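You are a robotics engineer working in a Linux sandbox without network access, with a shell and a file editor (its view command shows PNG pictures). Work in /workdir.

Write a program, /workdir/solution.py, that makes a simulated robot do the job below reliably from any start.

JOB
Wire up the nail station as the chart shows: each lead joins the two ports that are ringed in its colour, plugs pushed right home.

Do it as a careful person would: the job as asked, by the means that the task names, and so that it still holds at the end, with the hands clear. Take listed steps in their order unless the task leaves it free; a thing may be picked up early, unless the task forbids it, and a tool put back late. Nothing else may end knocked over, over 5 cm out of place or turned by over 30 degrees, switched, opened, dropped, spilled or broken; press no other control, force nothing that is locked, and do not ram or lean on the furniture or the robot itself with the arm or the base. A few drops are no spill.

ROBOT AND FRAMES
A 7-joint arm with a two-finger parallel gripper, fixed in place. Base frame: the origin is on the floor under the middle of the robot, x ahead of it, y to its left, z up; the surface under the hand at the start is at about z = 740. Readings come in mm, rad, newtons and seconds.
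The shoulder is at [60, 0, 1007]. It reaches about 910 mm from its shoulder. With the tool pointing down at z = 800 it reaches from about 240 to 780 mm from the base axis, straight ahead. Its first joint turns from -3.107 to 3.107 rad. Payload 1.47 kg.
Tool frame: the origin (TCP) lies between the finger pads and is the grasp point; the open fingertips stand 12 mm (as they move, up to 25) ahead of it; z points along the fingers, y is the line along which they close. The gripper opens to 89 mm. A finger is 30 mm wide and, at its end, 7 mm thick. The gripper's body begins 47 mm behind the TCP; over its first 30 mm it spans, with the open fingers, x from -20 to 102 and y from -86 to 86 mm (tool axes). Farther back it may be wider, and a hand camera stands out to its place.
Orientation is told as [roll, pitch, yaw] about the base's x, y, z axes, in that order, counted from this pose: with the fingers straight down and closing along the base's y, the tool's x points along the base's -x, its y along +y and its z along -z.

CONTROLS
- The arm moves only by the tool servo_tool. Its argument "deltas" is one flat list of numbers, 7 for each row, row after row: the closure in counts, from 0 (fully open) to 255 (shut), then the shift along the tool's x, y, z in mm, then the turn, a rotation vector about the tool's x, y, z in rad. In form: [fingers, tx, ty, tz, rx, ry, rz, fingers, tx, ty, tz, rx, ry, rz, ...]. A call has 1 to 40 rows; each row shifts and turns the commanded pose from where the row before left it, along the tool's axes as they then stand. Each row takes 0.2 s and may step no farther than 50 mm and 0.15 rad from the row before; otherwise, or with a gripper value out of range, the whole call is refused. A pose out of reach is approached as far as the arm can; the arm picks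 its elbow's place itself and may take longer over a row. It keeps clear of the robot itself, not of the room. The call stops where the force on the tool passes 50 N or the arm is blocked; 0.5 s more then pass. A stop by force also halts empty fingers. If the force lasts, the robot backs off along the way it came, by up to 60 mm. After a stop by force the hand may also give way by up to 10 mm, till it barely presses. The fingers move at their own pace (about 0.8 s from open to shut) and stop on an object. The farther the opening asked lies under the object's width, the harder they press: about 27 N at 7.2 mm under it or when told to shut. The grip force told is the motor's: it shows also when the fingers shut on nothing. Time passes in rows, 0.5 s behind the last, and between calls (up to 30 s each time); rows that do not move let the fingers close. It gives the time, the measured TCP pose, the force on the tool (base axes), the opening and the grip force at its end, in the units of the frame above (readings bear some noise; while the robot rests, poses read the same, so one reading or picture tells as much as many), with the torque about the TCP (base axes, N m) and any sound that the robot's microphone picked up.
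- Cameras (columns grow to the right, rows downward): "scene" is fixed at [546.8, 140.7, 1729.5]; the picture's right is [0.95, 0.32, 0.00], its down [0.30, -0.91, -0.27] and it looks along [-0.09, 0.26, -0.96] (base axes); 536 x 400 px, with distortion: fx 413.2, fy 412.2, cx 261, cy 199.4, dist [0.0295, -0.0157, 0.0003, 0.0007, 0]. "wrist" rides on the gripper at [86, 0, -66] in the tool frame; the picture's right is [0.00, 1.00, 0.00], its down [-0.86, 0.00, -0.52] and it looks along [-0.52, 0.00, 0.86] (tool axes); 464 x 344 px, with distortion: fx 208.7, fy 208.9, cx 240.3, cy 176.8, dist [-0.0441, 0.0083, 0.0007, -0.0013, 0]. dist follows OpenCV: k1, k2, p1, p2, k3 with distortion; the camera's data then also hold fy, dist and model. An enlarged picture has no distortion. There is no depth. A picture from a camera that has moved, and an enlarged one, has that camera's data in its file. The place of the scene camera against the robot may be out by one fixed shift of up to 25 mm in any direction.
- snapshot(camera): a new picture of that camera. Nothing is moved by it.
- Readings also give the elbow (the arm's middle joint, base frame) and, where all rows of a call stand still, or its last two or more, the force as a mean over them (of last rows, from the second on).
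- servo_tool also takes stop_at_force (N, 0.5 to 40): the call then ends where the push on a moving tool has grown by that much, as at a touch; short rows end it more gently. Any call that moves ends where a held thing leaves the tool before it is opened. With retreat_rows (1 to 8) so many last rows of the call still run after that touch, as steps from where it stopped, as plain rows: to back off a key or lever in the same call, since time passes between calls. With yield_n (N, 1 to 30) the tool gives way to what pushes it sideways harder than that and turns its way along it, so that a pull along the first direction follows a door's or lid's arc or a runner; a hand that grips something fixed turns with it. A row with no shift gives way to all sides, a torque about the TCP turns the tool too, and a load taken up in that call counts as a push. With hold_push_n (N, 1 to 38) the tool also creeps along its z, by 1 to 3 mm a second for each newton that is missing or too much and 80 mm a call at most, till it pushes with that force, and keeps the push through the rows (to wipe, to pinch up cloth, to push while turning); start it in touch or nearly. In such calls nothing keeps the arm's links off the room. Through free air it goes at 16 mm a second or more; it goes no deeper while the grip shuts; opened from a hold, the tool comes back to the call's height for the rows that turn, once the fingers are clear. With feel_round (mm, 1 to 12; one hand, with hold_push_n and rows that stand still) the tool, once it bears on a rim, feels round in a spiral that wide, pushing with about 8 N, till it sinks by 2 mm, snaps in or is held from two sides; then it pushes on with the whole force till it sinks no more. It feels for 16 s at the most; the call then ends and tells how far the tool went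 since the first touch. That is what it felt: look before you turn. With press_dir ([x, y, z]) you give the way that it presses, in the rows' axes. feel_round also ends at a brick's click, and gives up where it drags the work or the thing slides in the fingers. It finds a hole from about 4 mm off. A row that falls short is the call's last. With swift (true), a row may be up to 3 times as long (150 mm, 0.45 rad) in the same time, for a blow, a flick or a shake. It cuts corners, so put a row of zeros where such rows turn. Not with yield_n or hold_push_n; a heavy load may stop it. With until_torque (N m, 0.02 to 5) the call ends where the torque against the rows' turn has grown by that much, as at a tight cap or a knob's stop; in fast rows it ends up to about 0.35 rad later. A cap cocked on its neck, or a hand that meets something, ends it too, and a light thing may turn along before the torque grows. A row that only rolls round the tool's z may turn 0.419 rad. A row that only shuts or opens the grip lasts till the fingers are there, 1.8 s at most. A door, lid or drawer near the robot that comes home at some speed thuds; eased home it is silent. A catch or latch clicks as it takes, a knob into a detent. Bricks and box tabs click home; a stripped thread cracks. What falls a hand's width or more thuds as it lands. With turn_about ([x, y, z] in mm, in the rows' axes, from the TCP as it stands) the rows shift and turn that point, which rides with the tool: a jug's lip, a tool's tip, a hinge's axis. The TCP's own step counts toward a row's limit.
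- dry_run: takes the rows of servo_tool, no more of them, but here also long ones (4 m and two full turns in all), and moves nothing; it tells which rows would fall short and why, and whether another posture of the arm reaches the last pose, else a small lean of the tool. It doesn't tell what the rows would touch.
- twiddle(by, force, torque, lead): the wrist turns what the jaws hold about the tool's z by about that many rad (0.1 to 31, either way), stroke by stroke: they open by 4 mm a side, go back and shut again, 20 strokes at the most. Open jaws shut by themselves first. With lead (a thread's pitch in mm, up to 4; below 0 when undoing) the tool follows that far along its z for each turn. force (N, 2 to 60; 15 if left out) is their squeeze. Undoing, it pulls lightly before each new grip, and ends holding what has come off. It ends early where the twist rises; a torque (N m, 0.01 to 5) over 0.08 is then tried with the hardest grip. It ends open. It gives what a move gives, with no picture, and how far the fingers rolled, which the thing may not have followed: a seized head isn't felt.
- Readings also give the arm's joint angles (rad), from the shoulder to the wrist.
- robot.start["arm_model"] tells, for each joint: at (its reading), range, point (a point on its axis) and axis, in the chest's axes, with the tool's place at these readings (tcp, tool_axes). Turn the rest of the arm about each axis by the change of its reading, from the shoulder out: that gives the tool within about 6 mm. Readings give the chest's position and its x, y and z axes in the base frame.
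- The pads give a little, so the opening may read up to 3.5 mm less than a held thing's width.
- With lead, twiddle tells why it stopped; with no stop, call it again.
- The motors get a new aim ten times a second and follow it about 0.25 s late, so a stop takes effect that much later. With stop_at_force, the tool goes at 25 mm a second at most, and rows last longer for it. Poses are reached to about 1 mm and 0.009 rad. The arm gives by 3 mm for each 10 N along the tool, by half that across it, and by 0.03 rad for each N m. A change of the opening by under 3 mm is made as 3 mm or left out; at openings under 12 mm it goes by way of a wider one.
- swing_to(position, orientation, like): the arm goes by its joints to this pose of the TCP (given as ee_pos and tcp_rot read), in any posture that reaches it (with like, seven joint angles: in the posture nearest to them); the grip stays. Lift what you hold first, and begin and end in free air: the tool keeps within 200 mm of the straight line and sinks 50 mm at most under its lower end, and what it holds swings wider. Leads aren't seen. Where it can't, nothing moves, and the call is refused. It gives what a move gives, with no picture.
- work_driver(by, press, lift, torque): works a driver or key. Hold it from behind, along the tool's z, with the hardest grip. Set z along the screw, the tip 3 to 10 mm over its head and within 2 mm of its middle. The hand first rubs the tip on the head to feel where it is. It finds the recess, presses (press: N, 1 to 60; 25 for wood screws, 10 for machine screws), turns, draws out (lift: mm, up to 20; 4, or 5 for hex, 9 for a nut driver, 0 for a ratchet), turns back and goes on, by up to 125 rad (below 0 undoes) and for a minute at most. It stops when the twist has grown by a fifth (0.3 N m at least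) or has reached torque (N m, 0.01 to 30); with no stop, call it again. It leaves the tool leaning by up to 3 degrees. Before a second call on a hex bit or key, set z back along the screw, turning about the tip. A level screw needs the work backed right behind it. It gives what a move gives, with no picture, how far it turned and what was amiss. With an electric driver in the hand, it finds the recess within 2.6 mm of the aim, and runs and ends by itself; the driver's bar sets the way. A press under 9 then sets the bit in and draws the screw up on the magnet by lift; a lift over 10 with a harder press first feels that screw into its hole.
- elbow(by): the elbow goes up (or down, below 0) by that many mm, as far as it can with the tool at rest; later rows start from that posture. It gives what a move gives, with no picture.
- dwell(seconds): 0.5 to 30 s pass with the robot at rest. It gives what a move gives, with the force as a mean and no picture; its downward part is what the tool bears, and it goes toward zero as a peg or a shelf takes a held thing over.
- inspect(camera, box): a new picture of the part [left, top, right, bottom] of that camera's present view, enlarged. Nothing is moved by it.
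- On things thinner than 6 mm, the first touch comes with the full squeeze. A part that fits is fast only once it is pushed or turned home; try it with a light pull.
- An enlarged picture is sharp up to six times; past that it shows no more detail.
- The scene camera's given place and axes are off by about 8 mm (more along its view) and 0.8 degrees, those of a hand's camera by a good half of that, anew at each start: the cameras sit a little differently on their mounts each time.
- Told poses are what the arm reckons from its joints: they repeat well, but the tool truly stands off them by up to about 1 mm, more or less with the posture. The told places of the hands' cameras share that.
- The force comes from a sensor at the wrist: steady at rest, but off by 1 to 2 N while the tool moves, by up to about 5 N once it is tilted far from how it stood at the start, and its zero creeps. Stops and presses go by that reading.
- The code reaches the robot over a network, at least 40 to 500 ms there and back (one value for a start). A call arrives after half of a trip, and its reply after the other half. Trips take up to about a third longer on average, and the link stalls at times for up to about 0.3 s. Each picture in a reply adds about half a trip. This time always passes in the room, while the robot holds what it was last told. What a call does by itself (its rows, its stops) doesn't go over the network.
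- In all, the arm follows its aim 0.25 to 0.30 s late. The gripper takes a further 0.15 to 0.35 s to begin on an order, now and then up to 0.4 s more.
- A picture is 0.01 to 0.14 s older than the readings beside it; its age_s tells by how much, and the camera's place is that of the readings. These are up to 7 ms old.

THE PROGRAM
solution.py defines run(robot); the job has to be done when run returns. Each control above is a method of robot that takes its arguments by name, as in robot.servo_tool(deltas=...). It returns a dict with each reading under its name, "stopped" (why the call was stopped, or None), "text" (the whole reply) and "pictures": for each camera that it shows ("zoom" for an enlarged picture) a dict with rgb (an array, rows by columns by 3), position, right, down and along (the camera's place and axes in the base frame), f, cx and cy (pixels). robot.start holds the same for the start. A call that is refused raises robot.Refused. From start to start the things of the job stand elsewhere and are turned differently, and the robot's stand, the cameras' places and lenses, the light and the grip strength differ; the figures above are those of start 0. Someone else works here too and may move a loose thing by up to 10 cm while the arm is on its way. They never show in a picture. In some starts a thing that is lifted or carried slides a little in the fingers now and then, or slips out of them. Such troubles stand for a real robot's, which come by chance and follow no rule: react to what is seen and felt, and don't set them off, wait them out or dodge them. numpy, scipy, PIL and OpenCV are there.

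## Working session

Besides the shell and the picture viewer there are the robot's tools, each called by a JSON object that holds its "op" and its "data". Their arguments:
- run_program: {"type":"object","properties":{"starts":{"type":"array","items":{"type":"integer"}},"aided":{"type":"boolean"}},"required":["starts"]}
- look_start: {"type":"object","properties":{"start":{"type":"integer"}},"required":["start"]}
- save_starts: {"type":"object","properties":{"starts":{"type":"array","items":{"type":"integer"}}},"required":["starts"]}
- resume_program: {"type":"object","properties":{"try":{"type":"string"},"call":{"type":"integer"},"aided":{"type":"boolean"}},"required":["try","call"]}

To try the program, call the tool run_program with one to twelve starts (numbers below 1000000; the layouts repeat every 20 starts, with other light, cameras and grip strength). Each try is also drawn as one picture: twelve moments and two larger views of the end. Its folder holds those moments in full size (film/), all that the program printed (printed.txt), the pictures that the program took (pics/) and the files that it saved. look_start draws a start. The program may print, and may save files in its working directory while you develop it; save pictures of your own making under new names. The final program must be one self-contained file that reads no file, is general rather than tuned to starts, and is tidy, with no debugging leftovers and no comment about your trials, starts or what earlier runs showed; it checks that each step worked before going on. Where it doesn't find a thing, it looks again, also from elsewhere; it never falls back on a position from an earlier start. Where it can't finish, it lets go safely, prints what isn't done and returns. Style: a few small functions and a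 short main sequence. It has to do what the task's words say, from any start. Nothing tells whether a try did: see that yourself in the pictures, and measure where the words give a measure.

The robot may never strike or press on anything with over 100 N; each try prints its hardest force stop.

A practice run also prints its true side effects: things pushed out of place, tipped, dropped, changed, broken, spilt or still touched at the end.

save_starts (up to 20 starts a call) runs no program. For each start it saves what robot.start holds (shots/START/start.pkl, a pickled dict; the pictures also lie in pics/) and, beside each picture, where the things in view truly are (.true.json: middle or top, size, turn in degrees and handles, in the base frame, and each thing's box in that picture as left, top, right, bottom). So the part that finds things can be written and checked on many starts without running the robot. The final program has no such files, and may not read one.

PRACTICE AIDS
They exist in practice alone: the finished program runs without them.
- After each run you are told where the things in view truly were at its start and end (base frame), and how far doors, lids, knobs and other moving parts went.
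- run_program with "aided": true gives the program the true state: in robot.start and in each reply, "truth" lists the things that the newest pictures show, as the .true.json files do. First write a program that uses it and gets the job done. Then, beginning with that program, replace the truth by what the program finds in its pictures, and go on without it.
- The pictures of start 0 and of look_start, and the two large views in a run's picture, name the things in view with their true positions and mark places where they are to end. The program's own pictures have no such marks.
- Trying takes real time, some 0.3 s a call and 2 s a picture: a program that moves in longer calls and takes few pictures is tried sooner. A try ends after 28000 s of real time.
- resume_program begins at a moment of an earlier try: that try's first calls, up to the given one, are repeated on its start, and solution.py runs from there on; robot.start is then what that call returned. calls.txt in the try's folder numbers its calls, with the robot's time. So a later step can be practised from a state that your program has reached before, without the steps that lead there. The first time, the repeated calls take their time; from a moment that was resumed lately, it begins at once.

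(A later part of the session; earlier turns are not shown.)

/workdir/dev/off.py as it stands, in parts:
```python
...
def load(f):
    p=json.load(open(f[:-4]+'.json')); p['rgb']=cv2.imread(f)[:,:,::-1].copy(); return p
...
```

View /workdir/v/a.png

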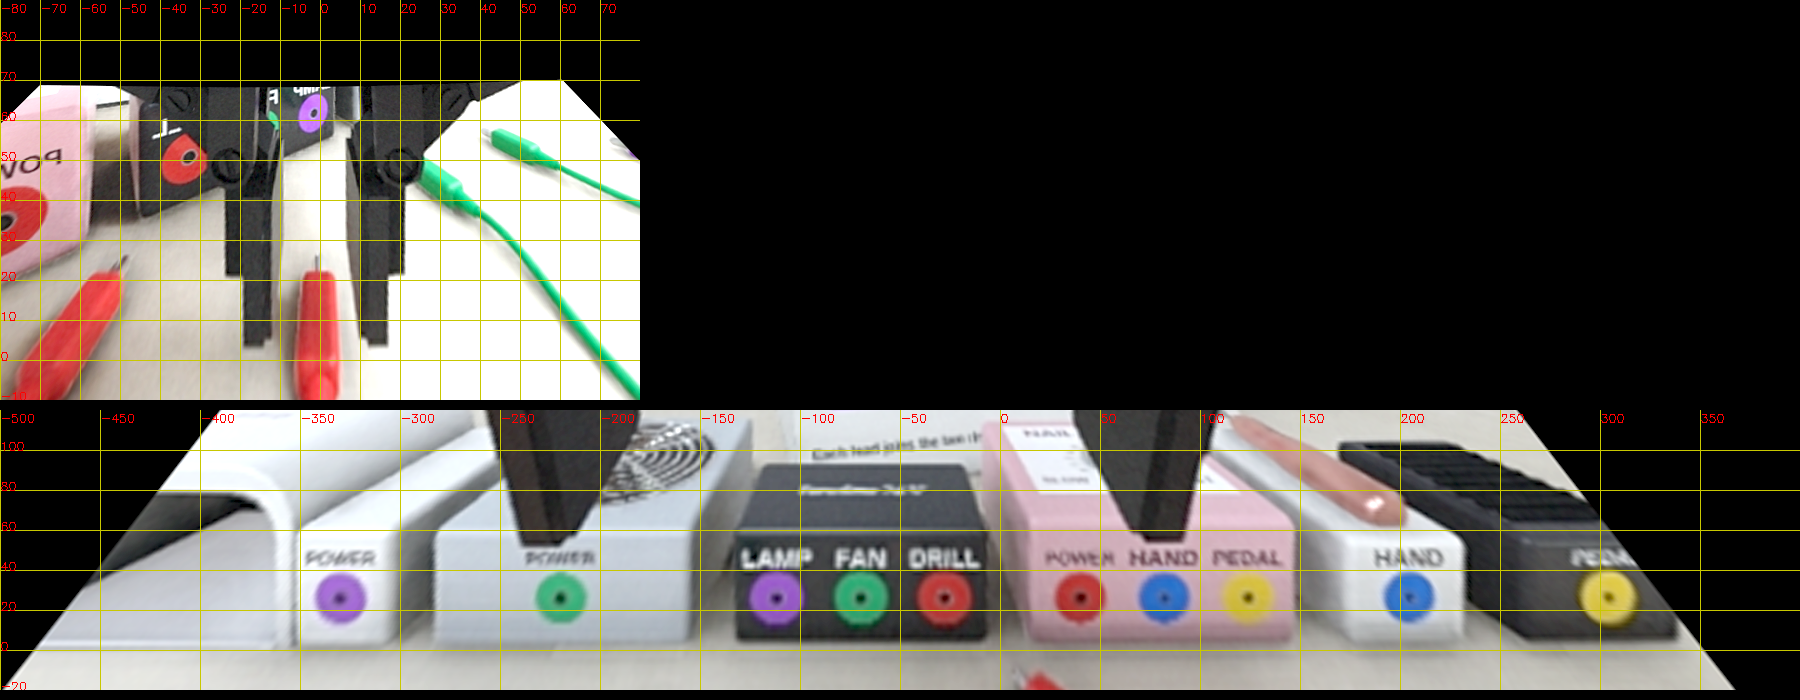

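```bash
cd /workdir && cat dev/mk.sh && cat dev/p1_core.py
```

```text
cd /workdir; cat dev/p1_core.py dev/p2_plug.py dev/p3_act.py > solution.py; python3 -c "import ast;ast.parse(open('solution.py').read())"
"""Wire up the nail station: each lead goes into the two ports that are ringed in its colour.

Lengths are in mm, angles in rad, forces in N, all in the robot's base frame.
"""
from dataclasses import dataclass

import cv2
import numpy as np
from scipy.optimize import least_squares, minimize
from scipy.spatial.transform import Rotation

TABLE_Z = 740.0
PORT_Z = TABLE_Z + 26.0
RING_RADIUS = 13.0
TRAVEL_Z = TABLE_Z + 135.0
PLUG_WIDTH = 13.0
PLUG_Z = TABLE_Z + PLUG_WIDTH / 2
BODY_LENGTH = 28.0
BOOT_LENGTH = 10.0
PIN_LENGTH = {"purple": 10.0, "green": 10.0, "red": 10.0, "blue": 14.0, "yellow": 14.0}
FULL_OPENING = 88.7
NARROW_OPENING = 22.0
FINGER_REACH = 26.7
FINGER_WIDTH = 30.0
UP = np.array([0.0, 0.0, 1.0])
TOOL_DOWN = np.diag([-1.0, 1.0, -1.0])

# Hue range in degrees and least saturation of each colour, with the table balanced to grey.
COLOURS = {
    "purple": (255, 305, 0.40),
    "green": (115, 178, 0.40),
    "red": (-18, 13, 0.55),
    "blue": (198, 242, 0.45),
    "yellow": (37, 68, 0.45),
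}


class Trouble(Exception):
    """A step did not work out."""


def heading(yaw):
    return np.array([np.cos(yaw), np.sin(yaw), 0.0])


def leftward(yaw):
    return heading(yaw + np.pi / 2)


def bearing(vector):
    return np.arctan2(vector[1], vector[0])


def wrap(angle):
    return (angle + np.pi) % (2 * np.pi) - np.pi


def at_height(point, z):
    return np.array([point[0], point[1], z])


def frame(yaw, pitch=0.0, roll=0.0):
    """Axes whose x points along yaw, after a roll about that heading, and rises by pitch."""
    return Rotation.from_euler("ZXY", [yaw, roll, -pitch]).as_matrix()


def tool_axes(yaw, lean=0.0, roll=0.0):
    """Fingers down with the hand camera behind them; their tips lean forward and roll leftward."""
    return frame(yaw, lean, roll) @ TOOL_DOWN


# ---------------------------------------------------------------- pictures

def colour_masks(rgb):
    image = cv2.GaussianBlur(rgb.astype(np.float32) / 255, (0, 0), 0.6)
    hsv = cv2.cvtColor(image, cv2.COLOR_RGB2HSV)
    pale = image[(hsv[..., 1] < 0.35) & (hsv[..., 2] > 0.25) & (hsv[..., 2] < 0.97)]
    if len(pale) > 500:
        cast = np.median(pale / pale.mean(axis=1, keepdims=True), axis=0)
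        hsv = cv2.cvtColor(image / cast, cv2.COLOR_RGB2HSV)
    hue, saturation, value = cv2.split(hsv)
    return {name: (((hue - low) % 360 < high - low) & (saturation > least)
                   & (saturation * value > 0.06)).astype(np.uint8)
            for name, (low, high, least) in COLOURS.items()}


class View:
    """A picture with its camera; mount is the camera's offset and turn from its told pose."""

    def __init__(self, picture, mount=np.zeros(6)):
        self.rgb = np.ascontiguousarray(picture["rgb"])
        self.masks = colour_masks(self.rgb)
        self.matrix = np.array([[picture["f"], 0, picture["cx"]],
                                [0, picture.get("fy", picture["f"]), picture["cy"]], [0, 0, 1]])
        self.dist = np.array(picture.get("dist", np.zeros(5)), float)
        self.told_origin = np.array(picture["position"], float)
        self.told_axes = np.column_stack([picture["right"], picture["down"], picture["along"]])
        self.remount(mount)

    def remount(self, mount):
        self.origin = self.told_origin + self.told_axes @ mount[:3]
        self.axes = self.told_axes @ Rotation.from_rotvec(mount[3:]).as_matrix()

    def rays(self, pixels):
        flat = cv2.undistortPoints(np.array(pixels, float).reshape(-1, 1, 2), self.matrix, self.dist)
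        return np.column_stack([flat[:, 0], np.ones(len(flat))]) @ self.axes.T

    def on_plane(self, pixels, point, normal=UP):
        rays = self.rays(pixels)
        return self.origin + rays * ((point - self.origin) @ normal / (rays @ normal))[:, None]

    def project(self, points):
        local = (np.reshape(points, (-1, 3)) - self.origin) @ self.axes
        x, y = (local[:, :2] / np.maximum(local[:, 2:], 1e-3)).T.clip(-2, 2)
        k1, k2, p1, p2, k3 = self.dist
        r2 = x * x + y * y
        gain = 1 + r2 * (k1 + r2 * (k2 + r2 * k3))
        bent = np.column_stack([x * gain + 2 * p1 * x * y + p2 * (r2 + 2 * x * x),
                                y * gain + 2 * p2 * x * y + p1 * (r2 + 2 * y * y)])
        return bent * self.matrix.diagonal()[:2] + self.matrix[:2, 2]


# ---------------------------------------------------------------- the arm

class Arm:
    """Moves the tool to poses in the base frame and keeps track of the commanded pose."""

    def __init__(self, robot):
        self.robot = robot
        self.state = robot.start
        self.aim, self.aim_axes = self.position, self.axes
        self.closure = 0
        self.mount = np.zeros(6)
        model = robot.start["arm_model"]
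        shoulder, elbow, wrist = np.array(model["point"])[[1, 3, 5]]
        self.shoulder = shoulder + robot.start["chest position"]
        self.span = np.linalg.norm(elbow - shoulder) + np.linalg.norm(wrist - elbow)
        hand = np.array(model["tool_axes"]) @ (model["tcp"] - wrist)
        self.hand_length, self.hand_offset = hand[2], np.hypot(*hand[:2])

    @property
    def position(self):
        return np.array(self.state["ee_pos"], float)

    @property
    def axes(self):
        return Rotation.from_euler("xyz", self.state["tcp_rot"]).as_matrix() @ TOOL_DOWN

    @property
    def force(self):
        return np.array(self.state.get("mean force", self.state["force"]), float)

    def reaches(self, goal, axes):
        """Whether the pose leaves the elbow a little bent."""
        arm = axes.T @ (goal - self.shoulder)
        return np.hypot(arm[2] - self.hand_length, np.hypot(*arm[:2]) - self.hand_offset) < self.span - 10

    def within_reach(self, goal, yaw, lean):
        while not self.reaches(goal, tool_axes(yaw, lean)):
            goal = goal - 5 * heading(bearing(goal - self.shoulder))
        return goal

    def grip(self, opening):
        self.closure = round(255 * (1 - opening / FULL_OPENING))
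        self.state = self.robot.servo_tool(deltas=[self.closure, 0, 0, 0, 0, 0, 0])

    def look(self, box=None):
        if box is None:
            return View(self.robot.snapshot(camera="wrist")["pictures"]["wrist"], self.mount)
        return View(self.robot.inspect(camera="wrist", box=box)["pictures"]["zoom"], self.mount)

    def move(self, goal, axes=None, step=35.0, guard=None, rest=1):
        """Goes straight to a pose; False if a force, or guard newtons more of it, ended the way."""
        start, start_axes = self.aim, self.aim_axes
        shift = goal - start
        turn = Rotation.from_matrix(start_axes.T @ (start_axes if axes is None else axes)).as_rotvec()
        count = int(np.clip(np.ceil(max(np.linalg.norm(shift) / step, np.linalg.norm(turn) / 0.13)), 1, 38))
        rows = []
        for i in range(count):
            now = start_axes @ Rotation.from_rotvec(turn * i / count).as_matrix()
            rows.append([self.closure, *(now.T @ shift / count), *(turn / count)])
        rows += [[self.closure, 0, 0, 0, 0, 0, 0]] * rest
        options = {"stop_at_force": guard} if guard else {}
        self.state = self.robot.servo_tool(deltas=np.ravel(rows).tolist(), **options)
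        done = 1.0
        if self.state["stopped"]:
            done = (self.position - start) @ shift / max(shift @ shift, 1e-6)
        self.aim = start + done * shift
        self.aim_axes = start_axes @ Rotation.from_rotvec(turn * np.clip(done, 0, 1)).as_matrix()
        if np.linalg.norm(self.force) < 2:
            self.recalibrate_aim()
        return not self.state["stopped"]

    def recalibrate_aim(self):
        """An unloaded tool stands at the commanded pose, give or take the joints' friction."""
        miss = self.position - self.aim
        twist = Rotation.from_matrix(self.axes @ self.aim_axes.T).as_rotvec()
        share = 1.0 if np.linalg.norm(miss) > 3 or np.linalg.norm(twist) > 0.03 else 0.25
        self.aim = self.aim + share * miss
        self.aim_axes = Rotation.from_rotvec(share * twist).as_matrix() @ self.aim_axes

    def roll(self, angle):
        count = int(np.ceil(abs(angle) / 0.4))
        rows = [self.closure, 0, 0, 0, 0, 0, float(angle / count)] * count
        self.state = self.robot.servo_tool(deltas=rows)
        self.aim_axes = self.aim_axes @ Rotation.from_rotvec([0, 0, angle]).as_matrix()

    def travel(self, goal, yaw, lean=0.0, later=None):
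        """Takes the empty hand over everything to a pose.

        With the hand facing away from the base the last joint stands at one end of its range or
        the other. It is wound to the end that suits this pose and a later (position, yaw) best.
        """
        level = max(goal[2], TRAVEL_Z)
        if self.position[2] < TRAVEL_Z - 5:
            self.move(at_height(self.aim, TRAVEL_Z), rest=0)
        skews = [wrap(turn - bearing(place - self.shoulder)) for place, turn in [(goal, yaw), later or (goal, yaw)]]
        wanted = np.pi * np.sign(sum(skews) or 1) - skews[0]
        here = bearing(-self.aim_axes[:, 0])
        wrist = self.state["joint angles"][6]
        skew = wrap(here - bearing(self.aim - self.shoulder))
        present = min((np.pi - skew, -np.pi - skew), key=lambda angle: abs(angle - wrist))
        if abs(wanted - present) > 2.5:
            self.move(self.aim, tool_axes(here), rest=0)
            self.roll(np.clip(wanted, -2.7, 2.7) - self.state["joint angles"][6])
            self.state = self.robot.elbow(by=300)
        self.move(at_height(goal, level), tool_axes(yaw, lean), rest=2 * int(level == goal[2]))
        if level > goal[2]:
            self.move(goal, rest=2)


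# ---------------------------------------------------------------- the ports

@dataclass(eq=False)
class Port:
    colour: str
    centre: np.ndarray
    yaw: float
    sightings: list
    filled: bool = False


def ring_edge(view, ellipse):
    """Points where the ring's colour is half way to that of the face around it."""
    (x, y), (width, height), angle = ellipse
    around = np.linspace(0, 2 * np.pi, 32, endpoint=False)
    turn = Rotation.from_euler("z", angle, degrees=True).as_matrix()[:2, :2]
    spokes = np.column_stack([width / 2 * np.cos(around), height / 2 * np.sin(around)]) @ turn.T
    lengths = np.linalg.norm(spokes, axis=1, keepdims=True)
    offsets = np.linspace(-2.5, 2.5, 21)
    points = [x, y] + spokes[:, None] * (1 + offsets / lengths)[..., None]
    profile = cv2.remap(view.rgb.astype(np.float32), points.astype(np.float32), None, cv2.INTER_LINEAR)
    inside, outside = np.median(profile[:, 0], axis=0), np.median(profile[:, -1], axis=0)
    share = np.clip((profile - outside) @ (inside - outside) / np.sum((inside - outside) ** 2), 0, 1)
    edge = offsets[0] + (share[:, 1:] + share[:, :-1]).mean(axis=1) / 2 * np.ptp(offsets)
    return [x, y] + spokes * (1 + edge[:, None] / lengths)


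def has_hole(view, centre, contour):
    value = view.rgb.max(axis=2)
    column, row = np.round(centre).astype(int)
    halfway = np.round((contour[:, 0] * 2 + centre) / 3).astype(int)
    return value[row - 1:row + 2, column - 1:column + 2].min() < 0.8 * np.median(value[halfway[:, 1], halfway[:, 0]])


def rings_in(view):
    """Colour, centre and edge pixels of every whole ring of a port's size with a hole in it."""
    for colour, mask in view.masks.items():
        for contour in cv2.findContours(mask, cv2.RETR_EXTERNAL, cv2.CHAIN_APPROX_NONE)[0]:
            left, top, width, height = cv2.boundingRect(contour)
            cut_off = min(left, top, mask.shape[1] - left - width, mask.shape[0] - top - height) < 3
            if cut_off or cv2.contourArea(contour) < 60:
                continue
            ellipse = cv2.fitEllipse(contour)
            (x, y), (short, long), _ = ellipse
            oval = abs(cv2.contourArea(contour) / (np.pi * short * long / 4) - 1) < 0.05
            if not oval or short < 0.35 * long or not has_hole(view, (x, y), contour):
                continue
            edge = ring_edge(view, ellipse)
            centre = view.on_plane([(x, y)], PORT_Z * UP)[0]
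            rays = view.rays(edge)
            rays /= np.linalg.norm(rays, axis=1, keepdims=True)
            radius = np.linalg.norm(rays - rays.mean(axis=0), axis=1).max() * np.linalg.norm(centre - view.origin)
            if abs(radius / RING_RADIUS - 1) < 0.2:
                yield colour, centre, edge


def note_rings(view, ports):
    for colour, centre, edge in rings_in(view):
        same = [port for port in ports if port.colour == colour and np.linalg.norm(port.centre - centre) < 30]
        if not same:
            same = [Port(colour, centre, bearing(centre), [])]
            ports += same
        same[0].sightings.append((view, edge))


def row_of(ports):
    """The middle of the row of ports and the yaw that faces it."""
    centres = np.array([port.centre for port in ports])
    middle = centres.mean(axis=0)
    normal = np.linalg.svd(centres[:, :2] - middle[:2])[2][1]
    return middle, bearing(normal * np.sign(normal @ middle[:2]))


def adjust(ports):
    """Fits the ports' places, their common yaw and the camera's mount to all sightings."""
    views = {view for port in ports for view, _ in port.sightings}

    def misfit(values):
        mount, yaw, places = values[:6], values[6], values[7:].reshape(-1, 2)
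        for view in views:
            view.remount(mount)
        parts = [mount[:3] / 4, mount[3:] / 0.008, 3 * (places - places.mean(axis=0)) @ heading(yaw)[:2]]
        for port, place in zip(ports, places):
            centre = at_height(place, PORT_Z)
            for view, edge in port.sightings:
                points = view.on_plane(edge, centre, heading(yaw))
                parts.append(np.linalg.norm(points - centre, axis=1) - RING_RADIUS)
        return np.concatenate(parts)

    guess = np.concatenate([np.zeros(6), [row_of(ports)[1]]] + [port.centre[:2] for port in ports])
    fit = least_squares(misfit, guess, loss="soft_l1", x_scale="jac", max_nfev=30).x
    for port, place in zip(ports, fit[7:].reshape(-1, 2)):
        port.centre, port.yaw = at_height(place, PORT_Z), fit[6]
    return fit[:6]


def work_bearing(robot):
    """The direction from the base in which the scene camera sees coloured things on the table."""
    view = View(robot.start["pictures"]["scene"])
    bearings = []
    for colour in ("purple", "green", "blue"):
        pixels = np.argwhere(view.masks[colour])[:, ::-1]
        if len(pixels):
            points = view.on_plane(pixels, TABLE_Z * UP)[:, :2]
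            near = points[np.linalg.norm(points, axis=1) < 850]
            if len(near) > 10:
                bearings.append(bearing(np.median(near, axis=0)))
    return np.mean([min(bearings), max(bearings)]) if bearings else bearing(robot.start["ee_pos"])


def survey(arm):
    """Finds two ports of each colour, and calibrates the hand camera on their rings."""
    ports, ahead = [], work_bearing(arm.robot)
    for side in (0.0, -0.3, 0.3, -0.6, 0.6):
        arm.travel(at_height(520 * heading(ahead + side), TRAVEL_Z + 50), ahead + side, lean=0.3)
        note_rings(arm.look(), ports)
        if len({port.colour for port in ports}) == len(COLOURS):
            break
    if len(ports) < 3:
        raise Trouble("the ports were not found")
    middle, yaw = row_of(ports)
    for along, skew, lean in ((200, -0.4, 0.35), (240, 0.3, 0.15), (20, -0.3, -0.05), (-20, 0.4, 0.35),
                              (-200, 0.45, 0.15), (-240, -0.1, 0.3), (-320, 0.2, 0.3), (-100, 0, 0.2),
                              (100, 0, 0.2), (320, 0, 0.3)):
        spot = middle + along * leftward(yaw) - (120 - 160 * lean) * heading(yaw + skew) * (1 if lean > 0 else 0.3)
        arm.travel(arm.within_reach(at_height(spot, TRAVEL_Z), yaw + skew, lean), yaw + skew, lean)
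        note_rings(arm.look(), ports)
        sure = [port.colour for port in ports if len(port.sightings) >= 2]
        if along < -200 and all(sure.count(colour) >= 2 for colour in COLOURS):
            break
    ports.sort(key=lambda port: -len(port.sightings))
    ports = [port for colour in COLOURS for port in [p for p in ports if p.colour == colour][:2]]
    arm.mount = adjust(ports)
    return ports
```

```bash
cd /workdir && cat dev/p2_plug.py dev/p3_act.py dev/off.py dev/mont.py; ls runs v | head -100
```

```text
# ---------------------------------------------------------------- the plugs

@dataclass
class Plug:
    """The nose is the middle of the body's front face, where the pin begins."""
    colour: str
    nose: np.ndarray
    yaw: float
    match: float = 0.0


def plug_shape():
    """Corner points of the plug's rounded body and of the boot behind it, x along the pin."""
    rounding = 2.5
    signs = np.array([(x, y, z) for x in (-1, 1) for y in (-1, 1) for z in (-1, 1)])
    bulges = (signs[1:] + 1) / np.linalg.norm(signs[1:] + 1, axis=1, keepdims=True)
    core = np.array([BODY_LENGTH, PLUG_WIDTH, PLUG_WIDTH]) / 2 - rounding
    body = (signs[:, None] * (core + rounding * bulges)).reshape(-1, 3) - [BODY_LENGTH / 2, 0, 0]
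    around = np.linspace(0, 2 * np.pi, 12, endpoint=False)
    boot = [(-back, radius * np.cos(a), radius * np.sin(a)) for a in around
            for back, radius in ((BODY_LENGTH, 4.3), (BODY_LENGTH + BOOT_LENGTH, 3.0))]
    return body, np.array(boot)


PLUG_SHAPE = plug_shape()


def silhouette(view, nose, axes, corner=(0, 0), size=None, scale=1):
    """The plug's outline, filled, in a window of the picture that is enlarged by scale."""
    canvas = np.zeros(size or view.rgb.shape[:2], np.uint8)
    for part in PLUG_SHAPE:
        pixels = (view.project(nose + part @ axes.T) - corner + 0.5) * scale - 0.5
        cv2.fillConvexPoly(canvas, cv2.convexHull(np.round(pixels * 16).astype(np.int32)), 1, shift=4)
    return canvas


def matcher(view, colour, centre):
    """A function that rates a plug's pose near centre: 1 if its colour fills it, -1 if none does."""
    per_mm = view.matrix[0, 0] / max((centre - view.origin) @ view.axes[:, 2], 40)
    half, scale = int(45 * per_mm), max(4 / per_mm, 1)
    corner = view.project(centre)[0].round() - half
    own = view.masks[colour].astype(np.float32)
    evidence = 2 * own - 1 + (sum(view.masks.values()) - own)
    size = (int(2 * half * scale),) * 2
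    window = np.column_stack([np.eye(2) * scale, (0.5 - corner) * scale - 0.5])
    evidence = cv2.GaussianBlur(cv2.warpAffine(evidence, window, size), (0, 0), 0.7 * per_mm * scale)

    def rate(nose, axes):
        return float(cv2.mean(evidence, silhouette(view, nose, axes, corner, size, scale))[0])
    return rate


def climb(rate, guess, steps):
    """The values near guess that rate best, and their rating."""
    simplex = np.vstack([np.zeros(len(steps)), np.eye(len(steps))])
    best = minimize(lambda x: -rate(guess + x * steps), simplex[0], method="Nelder-Mead",
                    options={"initial_simplex": simplex, "xatol": 0.05, "fatol": 1e-3, "maxfev": 250})
    return guess + best.x * steps, -best.fun


def fit_plug(view, colour, centre):
    """The pose of the plug that lies on the table with its body about centre."""
    rate = matcher(view, colour, centre)

    def rate_lying(pose):
        return rate(at_height(pose, PLUG_Z) + BODY_LENGTH / 2 * heading(pose[2]), frame(pose[2]))

    trials = [np.array([*(centre + shift * heading(yaw))[:2], yaw])
              for yaw in np.arange(0, 2 * np.pi, np.pi / 12) for shift in (-5, 0, 5)]
    guess = max(trials, key=rate_lying)
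    pose, match = max((climb(rate_lying, guess + [0, 0, flip], np.array([2, 2, 0.15])) for flip in (0, np.pi)),
                      key=lambda result: result[1])
    return Plug(colour, at_height(pose, PLUG_Z) + BODY_LENGTH / 2 * heading(pose[2]), wrap(pose[2]), match)


def table_map(view, mask, points):
    """The mask's values where the view sees a grid of points; 0 outside the picture."""
    pixels = view.project(points).reshape(*points.shape[:2], 2).astype(np.float32)
    return cv2.remap(mask, pixels, None, cv2.INTER_NEAREST)


def plugs_in(view, colour, ports):
    """The plugs of a colour that the view shows lying on the table in front of the ports."""
    middle, yaw = row_of(ports)
    ahead, left = np.meshgrid(np.arange(-400.0, 0), np.arange(-600.0, 600))
    grid = at_height(middle, PLUG_Z) + ahead[..., None] * heading(yaw) + left[..., None] * leftward(yaw)
    mask = view.masks[colour].copy()
    for port in ports:
        if port.filled and port.colour == colour:
            mask[cv2.dilate(silhouette(view, port.centre, frame(port.yaw)), np.ones((5, 5))) > 0] = 0
    thickness = cv2.GaussianBlur(cv2.distanceTransform(table_map(view, mask, grid), cv2.DIST_L2, 5), (0, 0), 2)
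    found = []
    for _ in range(5):
        _, most, _, (column, row) = cv2.minMaxLoc(thickness)
        if most < 3.6:
            break
        cv2.circle(thickness, (column, row), 18, 0, -1)
        plug = fit_plug(view, colour, grid[row, column])
        if plug.match > 0.6 and all(np.linalg.norm(plug.nose - other.nose) > 12 for other in found):
            found.append(plug)
    return found


# ---------------------------------------------------------------- handling

@dataclass
class Hold:
    """How a plug sits in the hand: its nose in the tool's frame and the tool's lean against it."""
    colour: str
    nose: np.ndarray
    lean: float


def grasp_position(plug, lean):
    """The tool's place with the fingertips just off the table and the nose standing out ahead."""
    rise = 3.0 - 4 * lean + FINGER_WIDTH * np.sin(lean)
    front_corner = at_height(plug.nose - 4.5 * heading(plug.yaw), TABLE_Z + rise)
    return front_corner + tool_axes(plug.yaw, lean) @ [FINGER_WIDTH / 2, 0, -FINGER_REACH]


def slant_for(arm, plug, port):
    """The least lean and roll with which the arm reaches the plug and can press it into the port."""
    outward = np.sign((port.centre - arm.shoulder) @ leftward(port.yaw))
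    for slant in np.linspace(0, 1.6, 33):
        lean, roll = 0.14 * slant, outward * 0.42 * min(slant, 1.2)
        axes = tool_axes(port.yaw, lean, roll)
        if arm.reaches(port.centre + 10 * heading(port.yaw) + axes @ [FINGER_WIDTH / 2, 0, -22], axes):
            break
    while lean < 0.3 and not arm.reaches(grasp_position(plug, lean), tool_axes(plug.yaw, lean)):
        lean += 0.02
    return lean, roll


def scan(arm, colour, ports):
    """Looks down on the table, first before the colour's ports, till its loose plugs are all seen."""
    middle, yaw = row_of(ports)
    own = [port for port in ports if port.colour == colour]
    centre = np.mean([port.centre for port in own], axis=0)
    wanted = sum(not port.filled for port in own)
    found = []
    for along, back in ((0, 30), (130, 30), (-130, 30), (0, 140)):
        spot = at_height(centre + along * leftward(yaw) - back * heading(yaw), TRAVEL_Z + 10)
        arm.travel(arm.within_reach(spot, yaw, 0), yaw)
        for plug in plugs_in(arm.look(), colour, ports):
            if all(np.linalg.norm(plug.nose - other.nose) > 12 for other in found):
                found.append(plug)
        if len(found) >= wanted:
            break
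    return found


def hover_over(arm, plug, port, ports):
    """Brings the hand over the plug and looks again till it is where the hand is."""
    for _ in range(4):
        lean, _ = slant_for(arm, plug, port)
        above = grasp_position(plug, lean) + 45 * UP
        if np.linalg.norm(above - arm.aim) < 12:
            arm.move(above, tool_axes(plug.yaw, lean), rest=2)
        else:
            arm.travel(above, plug.yaw, lean, later=(port.centre, port.yaw))
        seen = plugs_in(arm.look(), plug.colour, ports)
        if not seen:
            break
        before, plug = plug, min(seen, key=lambda other: np.linalg.norm(other.nose - plug.nose))
        log("hover", plug.nose, np.degrees(plug.yaw), plug.match, "moved", plug.nose - before.nose)
        if np.linalg.norm(plug.nose - before.nose) < 5 and abs(wrap(plug.yaw - before.yaw)) < 0.15:
            return plug, lean
    raise Trouble("the plug is no longer where it was seen")


def pick(arm, plug, lean):
    goal, axes = grasp_position(plug, lean), tool_axes(plug.yaw, lean)
    arm.move(goal + 25 * UP, axes, guard=5, rest=0)
    free = arm.move(goal, step=4, guard=4, rest=2)
    log("down", free, arm.position - goal, arm.force)
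    if arm.position[2] > goal[2] + 4.5:
        raise Trouble("the fingers met something beside the plug")
    arm.grip(0)
    log("width", arm.state["width"], arm.state["grasp_force"])
    if abs(arm.state["width"] - PLUG_WIDTH) > 1.5:
        raise Trouble("the fingers did not close on the plug alone")
    nose = arm.axes.T @ (plug.nose - arm.position) * [1, 0, 1]
    return Hold(plug.colour, nose, lean)


def carry(arm, hold, port, roll):
    """Takes the plug, above the plugs and cords that are in place, to a spot before its port."""
    axes = tool_axes(port.yaw, hold.lean, roll)
    goal = port.centre - 65 * heading(port.yaw) + 22 * UP - axes @ hold.nose
    ok = arm.move(at_height(arm.aim, goal[2]), step=10, guard=10, rest=0) and arm.move(goal, axes, step=10, guard=10, rest=2)
    log("carry", ok, arm.force, arm.state["width"])
    if not ok:
        raise Trouble("the lead is caught")


def check_hold(arm, hold):
    view = arm.look([180, 190, 300, 280])
    log("hold", hold.nose, hold.lean, "pose", arm.state["ee_pos"], arm.state["tcp_rot"])
    return hold


def press_home(arm, hold, port, roll):
    axes, ahead = tool_axes(port.yaw, hold.lean, roll), heading(port.yaw)
    home = port.centre - axes @ hold.nose
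    pin = PIN_LENGTH[hold.colour]
    ready = home - (pin + 6) * ahead
    arm.move(at_height(ready, arm.aim[2]), axes, step=10, guard=6, rest=0)
    arm.move(ready, step=10, guard=6, rest=2)
    log("ready", frame(port.yaw).T @ (arm.position - ready), arm.force)
    goal, snapped = home - (pin - 4) * ahead, False
    while True:
        arm.move(goal, step=2, rest=2)
        push, depth = -arm.force @ ahead, pin + (arm.position - home) @ ahead
        log("  push", round(push, 1), "depth", round(depth, 1), frame(port.yaw).T[1:] @ (arm.position - home), frame(port.yaw).T[1:] @ arm.force, arm.state.get("heard", ""))
        if snapped or push > 38 or depth > pin + 4 or (push > 14 and depth < 1.5) or arm.state["stopped"]:
            break
        snapped = "snap" in str(arm.state.get("heard"))
        goal = goal + (2 if snapped else 3) * ahead
    arm.move(goal - (goal - arm.position) @ ahead * ahead, rest=0)
    if not snapped:
        arm.move(ready, step=4)
        raise Trouble("the plug did not go in")


def let_go(arm):
    arm.grip(NARROW_OPENING)
    arm.move(arm.aim - 40 * arm.aim_axes[:, 2], step=15, rest=0)


def connect(arm, colour, ports):
    plugs = scan(arm, colour, ports)
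    log(colour, "scan", [(p.nose[:2].round().tolist(), round(np.degrees(p.yaw)), round(p.match, 2)) for p in plugs])
    if not plugs:
        raise Trouble("no loose plug was found")
    left = leftward(ports[0].yaw)
    plug = max(plugs, key=lambda plug: plug.nose @ left)
    port = max((port for port in ports if port.colour == colour and not port.filled), key=lambda port: port.centre @ left)
    plug, lean = hover_over(arm, plug, port, ports)
    roll = slant_for(arm, plug, port)[1]
    log("slant", lean, roll)
    hold = pick(arm, plug, lean)
    carry(arm, hold, port, roll)
    hold = check_hold(arm, hold)
    press_home(arm, hold, port, roll)
    port.filled = True
    let_go(arm)
    arm.look()


def log(*parts):
    with np.printoptions(precision=1, suppress=True):
        print(*[round(float(p), 2) if isinstance(p, float) else p for p in parts])


def run(robot):
    arm = Arm(robot)
    ports = survey(arm)
    print("mount", arm.mount.round(4).tolist(), [(p.colour, *p.centre[:2].round(1).tolist()) for p in ports], ports[0].yaw)
    arm.grip(NARROW_OPENING)
    for colour in ("red", "green", "blue", "purple", "yellow"):
        for _ in range(2):
            try:
                connect(arm, colour, ports)
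            except Trouble as trouble:
                print("TROUBLE", colour, trouble)
                let_go(arm)
    middle, yaw = row_of(ports)
    arm.travel(at_height(middle - 180 * heading(yaw), TRAVEL_Z + 60), yaw, 0.2)
    print("done", [port.filled for port in ports])
import json,glob,cv2,numpy as np,sys,os
def load(f):
    p=json.load(open(f[:-4]+'.json')); p['rgb']=cv2.imread(f)[:,:,::-1].copy(); return p
def pics(run,kind='*'): return sorted(f for f in glob.glob(f'/workdir/runs/{run}/pics/*_{kind}.png') if not os.path.basename(f).startswith('000'))
BGR={'purple':(255,0,200),'green':(0,255,0),'red':(0,0,255),'blue':(255,100,0),'yellow':(0,255,255)}
def maskim(v):
    im=(v.rgb[:,:,::-1]*0.5).astype(np.uint8)
    for c,m in v.masks.items(): im[m>0]=BGR[c]
    return im
import sys,cv2,numpy as np
def mont(files,out,cols=3,scale=1.0,rot=True):
    ims=[]
    for f in files:
        im=cv2.imread(f) if isinstance(f,str) else f
        if rot and isinstance(f,str) and 'scene' not in f: im=im[::-1,::-1].copy()
        im=cv2.resize(im,None,fx=scale,fy=scale,interpolation=cv2.INTER_CUBIC)
        if isinstance(f,str): cv2.putText(im,f.split('/')[-1][:-4],(4,14),0,0.45,(255,255,0),1)
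        ims.append(im)
    h=max(i.shape[0] for i in ims); w=max(i.shape[1] for i in ims)
    rows=(len(ims)+cols-1)//cols
    M=np.zeros((rows*h,cols*w,3),np.uint8)
    for k,i in enumerate(ims): M[k//cols*h:k//cols*h+i.shape[0],k%cols*w:k%cols*w+i.shape[1]]=i
    cv2.imwrite(out,M)
if __name__=='__main__':
    mont(sys.argv[4:],sys.argv[1],int(sys.argv[2]),float(sys.argv[3]))
runs:
002_start0
003_start0
004_start0
005_start0
006_start0
006_start15
007_start0
007_start19
007_start3
007_start4
008_start0
008_start19

v:
a.png
sc0.png
sc1.png
sc2.png
sc3.png
```

```bash
cd /workdir && ls runs/008_start0 runs/008_start0/film shots/0 shots/0/pics; cat runs/008_start0/printed.txt | head -150; python3 -c "
import pickle
s=pickle.load(open('shots/0/start.pkl','rb'))
print(s.keys()); print(s['arm_model'])"
```

```text
runs/008_start0:
calls.txt
film
film.png
pics
printed.txt
solution.py

runs/008_start0/film:
00_0s.png
01_22s.png
02_46s.png
03_69s.png
04_93s.png
05_120s.png
06_162s.png
07_203s.png
08_253s.png
09_316s.png
10_399s.png
11_479s.png

shots/0:
pics
start.pkl

shots/0/pics:
000_scene.json
000_scene.png
000_scene.true.json
000_wrist.json
000_wrist.png
000_wrist.true.json
mount [-1.4043, 2.4958, 0.6471, 0.0104, 0.004, 0.0072] [('purple', 456.2, 537.2), ('purple', 301.6, 690.5), ('green', 486.0, 507.5), ('green', 379.3, 612.8), ('red', 515.6, 477.7), ('red', 563.3, 429.5), ('blue', 680.2, 313.0), ('blue', 593.0, 399.7), ('yellow', 623.1, 370.3), ('yellow', 751.5, 242.6)] 0.7871306965163221
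red scan [([520.0, 431.0], 82, np.float64(0.81)), ([442.0, 442.0], 83, np.float64(0.73))]
hover [441.8 441.9 746.5] 82.69 0.79 moved [0.1 0.1 0. ]
slant 0.0 0.0
down True [ 0.2 -0.  -0.5] [ 0.  -0.2  0.2]
width 12.8 27.0
carry True [-0.1 -0.2 -0.1] 13.3
hold [-19.6   0.   22.6] 0.0 pose [455.9, 417.8, 811.0] [-0.002, -0.002, 0.787]
ready [ 0.3  0.3 -0.3] [ 0.1 -0.1  0.1]
  push 6.1 depth 1.5 [0.7 0.1] [0.3 2.3] 
  push 10.7 depth 3.2 [1.1 0.1] [0.9 4.1] 
  push 15.2 depth 4.4 [0.9 0.3] [0.9 6.3] 
  push 13.9 depth 8.5 [0.9 0.3] [1.  6.3] snap
  push 17.3 depth 8.6 [0.9 0.3] [1.2 6.6] 
red scan [([521.0, 431.0], 76, np.float64(0.81))]
hover [520.4 431.8 746.5] 76.55 0.84 moved [-0.3  0.5  0. ]
slant 0.0 -0.0
down True [-0.3  0.3 -0.6] [ 0.1 -0.2  0. ]
width 12.8 26.7
carry True [ 0.2 -0.3 -0.3] 13.3
hold [-19.1  -0.   22.8] 0.0 pose [503.4, 370.3, 811.1] [0.0, 0.002, 0.784]
ready [ 0.4  0.  -0.3] [ 0.1 -0.3 -0.1]
  push 6.8 depth 2.4 [0.8 0.3] [1.3 2.8] 
  push 10.7 depth 3.6 [0.8 0.2] [2.2 4.7] 
  push 15.8 depth 4.7 [0.7 0.6] [2.  6.3] 
  push 15.7 depth 8.8 [1.  0.2] [2.  6.8] snap
  push 16.2 depth 9.6 [0.7 0.3] [2.  6.3] 
green scan [([324.0, 561.0], 57, np.float64(0.83)), ([389.0, 517.0], 56, np.float64(0.83))]
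hover [324.4 561.4 746.5] 55.85 0.83 moved [0.4 0.3 0. ]
slant 0.0 0.0
down True [-0.1 -0.5 -0.8] [ 0.2 -0.4 -0.1]
width 13.3 26.6
carry True [ 0.  -0.4 -0.3] 13.3
hold [-19.8   0.   22.5] 0.0 pose [319.0, 553.1, 809.7] [-0.002, 0.0, 0.789]
ready [-0.5  0.1 -0. ] [ 0.1 -0.5 -0.3]
  push 3.0 depth 3.2 [1.  0.1] [-0.1  1.3] 
  push 6.2 depth 4.8 [0.7 0.5] [-0.6  2. ] 
  push 10.2 depth 6.0 [0.9 0.3] [-1.1  3.3] 
  push 14.4 depth 7.4 [1.1 0.4] [-2.   5.4] 
  push 13.3 depth 11.1 [1.1 0.3] [-1.9  4.5] snap
  push 16.6 depth 11.4 [1.2 0.3] [-2.7  5.6] 
green scan [([390.0, 517.0], 53, np.float64(0.83))]
hover [389.9 517.2 746.5] 52.81 0.82 moved [ 0.  -0.1  0. ]
slant 0.0 0.0
down True [-0.4  0.  -0.8] [ 0.1 -0.2  0.1]
width 13.3 27.1
carry True [-0.  -0.2 -0.2] 12.8
hold [-19.7  -0.   22.5] 0.0 pose [425.4, 447.8, 810.4] [0.001, 0.0, 0.789]
ready [-0.6  0.3 -0.3] [ 0.1 -0.4 -0.2]
  push 4.5 depth 3.3 [0.8 0.1] [0.7 1.6] 
  push 8.1 depth 4.5 [0.8 0.2] [0.7 3.1] 
  push 8.7 depth 7.1 [0.8 0.2] [-0.1  3.2] 
  push 9.9 depth 9.6 [0.9 0.2] [-0.1  3.1] snap
  push 15.6 depth 9.7 [1.  0.3] [-0.6  5.5] 
blue scan [([526.0, 318.0], 49, np.float64(0.87)), ([584.0, 267.0], 49, np.float64(0.89))]
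hover [525.2 317.8 746.5] 48.52 0.88 moved [-0.3 -0.5  0. ]
slant 0.0 -0.0
down True [0.1 0.2 0.7] [ 0.  -0.4 -0.2]
width 12.8 26.5
carry True [ 0.  -0.3 -0.4] 12.8
hold [-19.4  -0.   22.9] 0.0 pose [533.7, 340.2, 810.5] [-0.002, 0.002, 0.787]
ready [-0.   0.1  0.3] [ 0.1 -0.3 -0.2]
  push 4.6 depth 2.8 [ 0.8 -0.1] [1.5 1.5] 
  push 8.6 depth 4.3 [ 0.3 -0.2] [2.2 3.3] 
  push 8.7 depth 6.9 [ 0.8 -0.2] [2.1 3.2] 
  push 14.5 depth 8.1 [0.5 0.2] [2.5 5.4] 
  push 20.1 depth 9.4 [0.5 0.4] [3.1 7.8] 
  push 17.7 depth 13.5 [0.6 0.2] [2.8 6.1] snap
  push 21.4 depth 13.6 [0.7 0.3] [3.  7.5] 
blue scan [([590.0, 266.0], 29, np.float64(0.88))]
hover [589.6 266.4 746.5] 30.45 0.88 moved [-0.5  0.1  0. ]
slant 0.0 -0.0
down True [0.1 0.4 0.3] [ 0.1 -0.5 -0.2]
width 12.8 27.4
carry True [-0.  -0.4 -0.2] 12.8
hold [-19.2  -0.   23.6] 0.0 pose [620.6, 253.1, 812.2] [0.0, -0.002, 0.789]
ready [0.5 0.2 0.6] [ 0.  -0.3 -0.1]
  push 3.4 depth 3.5 [0.7 0.1] [1.5 0.7] 
  push 4.6 depth 5.3 [0.6 0.6] [1.7 1.3] 
  push 7.2 depth 7.6 [0.8 0.4] [2.1 2.4] 
  push 11.5 depth 8.9 [0.7 0.5] [2.8 3.8] 
  push 13.6 depth 11.5 [0.7 0.4] [3.8 4.7] 
  push 15.5 depth 14.0 [0.7 0.6] [4.1 5.4] snap
  push 21.3 depth 14.1 [0.6 0.7] [5.5 7.4] 
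purple scan [([237.0, 561.0], 41, np.float64(0.67)), ([187.0, 621.0], 41, np.float64(0.74))]
hover [185.9 619.8 746.5] 40.4 0.84 moved [-0.6 -0.8  0. ]
slant 0.03 0.08
down True [ 0.3  0.3 -0.2] [ 0.  -0.5  0.1]
width 12.8 26.9
carry True [ 0.  -0.4 -0.3] 12.8
hold [-19.2   0.   23.8] 0.03 pose [243.3, 628.6, 811.3] [0.086, -0.03, 0.785]
ready [-0.2 -0.1 -0.3] [ 0.1 -0.4 -0.2]
  push 3.6 depth 2.4 [1.  0.3] [-0.1  1. ] 
  push 8.0 depth 3.5 [0.9 0.2] [-1.6  2.4] 
  push 12.2 depth 5.2 [1.1 0.3] [-3.1  4.1] 
  push 16.7 depth 6.4 [1.1 0.6] [-4.   5.2] 
  push 15.5 depth 10.5 [1.3 0.5] [-4.3  5.1] snap
  push 19.1 depth 10.5 [1.3 0.5] [-5.1  6.2] 
purple scan [([270.0, 552.0], 12, np.float64(0.78))]
hover [270.  552.2 746.5] 11.5 0.83 moved [-0.4 -0.3  0. ]
slant 0.0 0.0
down True [ 0.1 -0.2 -0.6] [ 0.2 -0.6 -0.1]
width 13.3 26.5
carry True [ 0.  -0.5 -0.5] 13.3
hold [-19.4   0.   22.8] 0.0 pose [396.8, 477.7, 810.2] [0.003, 0.0, 0.787]
ready [ 0.1  0.4 -0.4] [-0.  -0.4 -0.4]
  push 3.3 depth 3.2 [0.9 0.1] [0.2 0.9] 
  push 7.2 depth 4.7 [0.8 0.3] [-0.4  2.1] 
  push 10.2 depth 5.9 [1.  0.4] [-0.7  3.7] 
  push 10.7 depth 9.1 [0.9 0.5] [-0.8  3.8] snap
  push 13.4 depth 10.5 [0.9 0.3] [-0.8  4.7] 
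yellow scan [([619.0, 181.0], 27, np.float64(0.88)), ([655.0, 113.0], 27, np.float64(0.89))]
hover [618.4 181.6 746.5] 27.21 0.91 moved [-1.1  0.1  0. ]
slant 0.0 -0.0
down True [ 0.3 -0.3 -0.2] [ 0.1 -0.6 -0.1]
width 12.8 26.5
carry True [-0.  -0.6 -0.4] 12.8
hold [-19.4   0.   23.1] 0.0 pose [563.2, 310.5, 811.5] [-0.002, 0.0, 0.787]
ready [-0.1  0.4  0. ] [ 0.1 -0.7 -0.1]
  push 3.4 depth 3.4 [ 0.9 -0.1] [1.  1.4] 
  push 3.9 depth 6.0 [ 0.8 -0.1] [1.4 1.2] 
  push 7.8 depth 8.1 [0.9 0.2] [1.9 2.3] 
  push 11.5 depth 9.2 [0.9 0.4] [2.7 4.3] 
  push 10.6 depth 12.7 [1.  0.3] [2.  3.8] snap
  push 14.3 depth 13.3 [1.  0.5] [3.4 5.2] 
yellow scan [([657.0, 110.0], -24, np.float64(0.78))]
hover [656.2 110.1 746.5] -24.07 0.86 moved [-0.5  0.3  0. ]
slant 0.03 -0.08
down True [-0.  -0.1  0.4] [ 0.1 -0.5 -0.1]
width 12.8 26.9
carry True [-0.1 -0.9  0.3] 13.3
hold [-19.6   0.   24.5] 0.03 pose [689.7, 183.5, 812.9] [-0.082, -0.028, 0.789]
ready [-33.    0.5  20.4] [ 0.1 -0.6 -0.1]
  push 0.4 depth -12.8 [1.  5.7] [-0.3 -0.3] 
  push 0.3 depth -3.6 [-5.9  2.2] [-0.2 -0.2] 
  push 0.5 depth -3.2 [-7.4  2.3] [-0.2 -0.2] 
  push 18.2 depth 0.0 [-5.7  0.5] [2.7 4.1] 
TROUBLE yellow the plug did not go in
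done [True, True, True, True, True, True, True, True, True, False]
dict_keys(['stopped', 'text', 't', 'ee_pos', 'tcp_rot', 'force', 'wrist_torque', 'width', 'grasp_force', 'joint angles', 'elbow', 'chest position', 'chest axes', 'pictures', 'arm_model'])
{'at': [0.95103, -0.24801, -0.33755, 2.01114, -0.08535, 1.36589, -2.50228], 'range': [[-3.05433, 3.05433], [-2.02458, 2.05949], [-3.05433, 3.05433], [-0.05236, 3.15905], [-3.05433, 3.05433], [-1.65806, 3.10669], [-3.05433, 3.05433]], 'point': [[60.0, 0.0, 0.0], [60.0, 0.0, 0.0], [18.2, -58.6, 284.0], [60.3, -29.6, 296.2], [345.7, 174.9, 302.1], [345.7, 174.9, 302.1], [406.7, 220.2, 205.1]], 'axis': [[0.0, 0.0, 1.0], [-0.814, 0.5808, 0.0], [-0.1426, -0.1998, 0.9694], [-0.5816, 0.8094, 0.0813], [0.7853, 0.5847, -0.2036], [-0.5976, 0.8018, -0.0022], [0.0013, -0.0018, -1.0]], 'slides': [False, False, False, False, False, False, False], 'tcp': [406.9, 219.9, 55.3], 'tool_axes': [[-1.0, -0.0012, -0.0013], [-0.0012, 1.0, -0.0018], [0.0013, -0.0018, -1.0]]}
```

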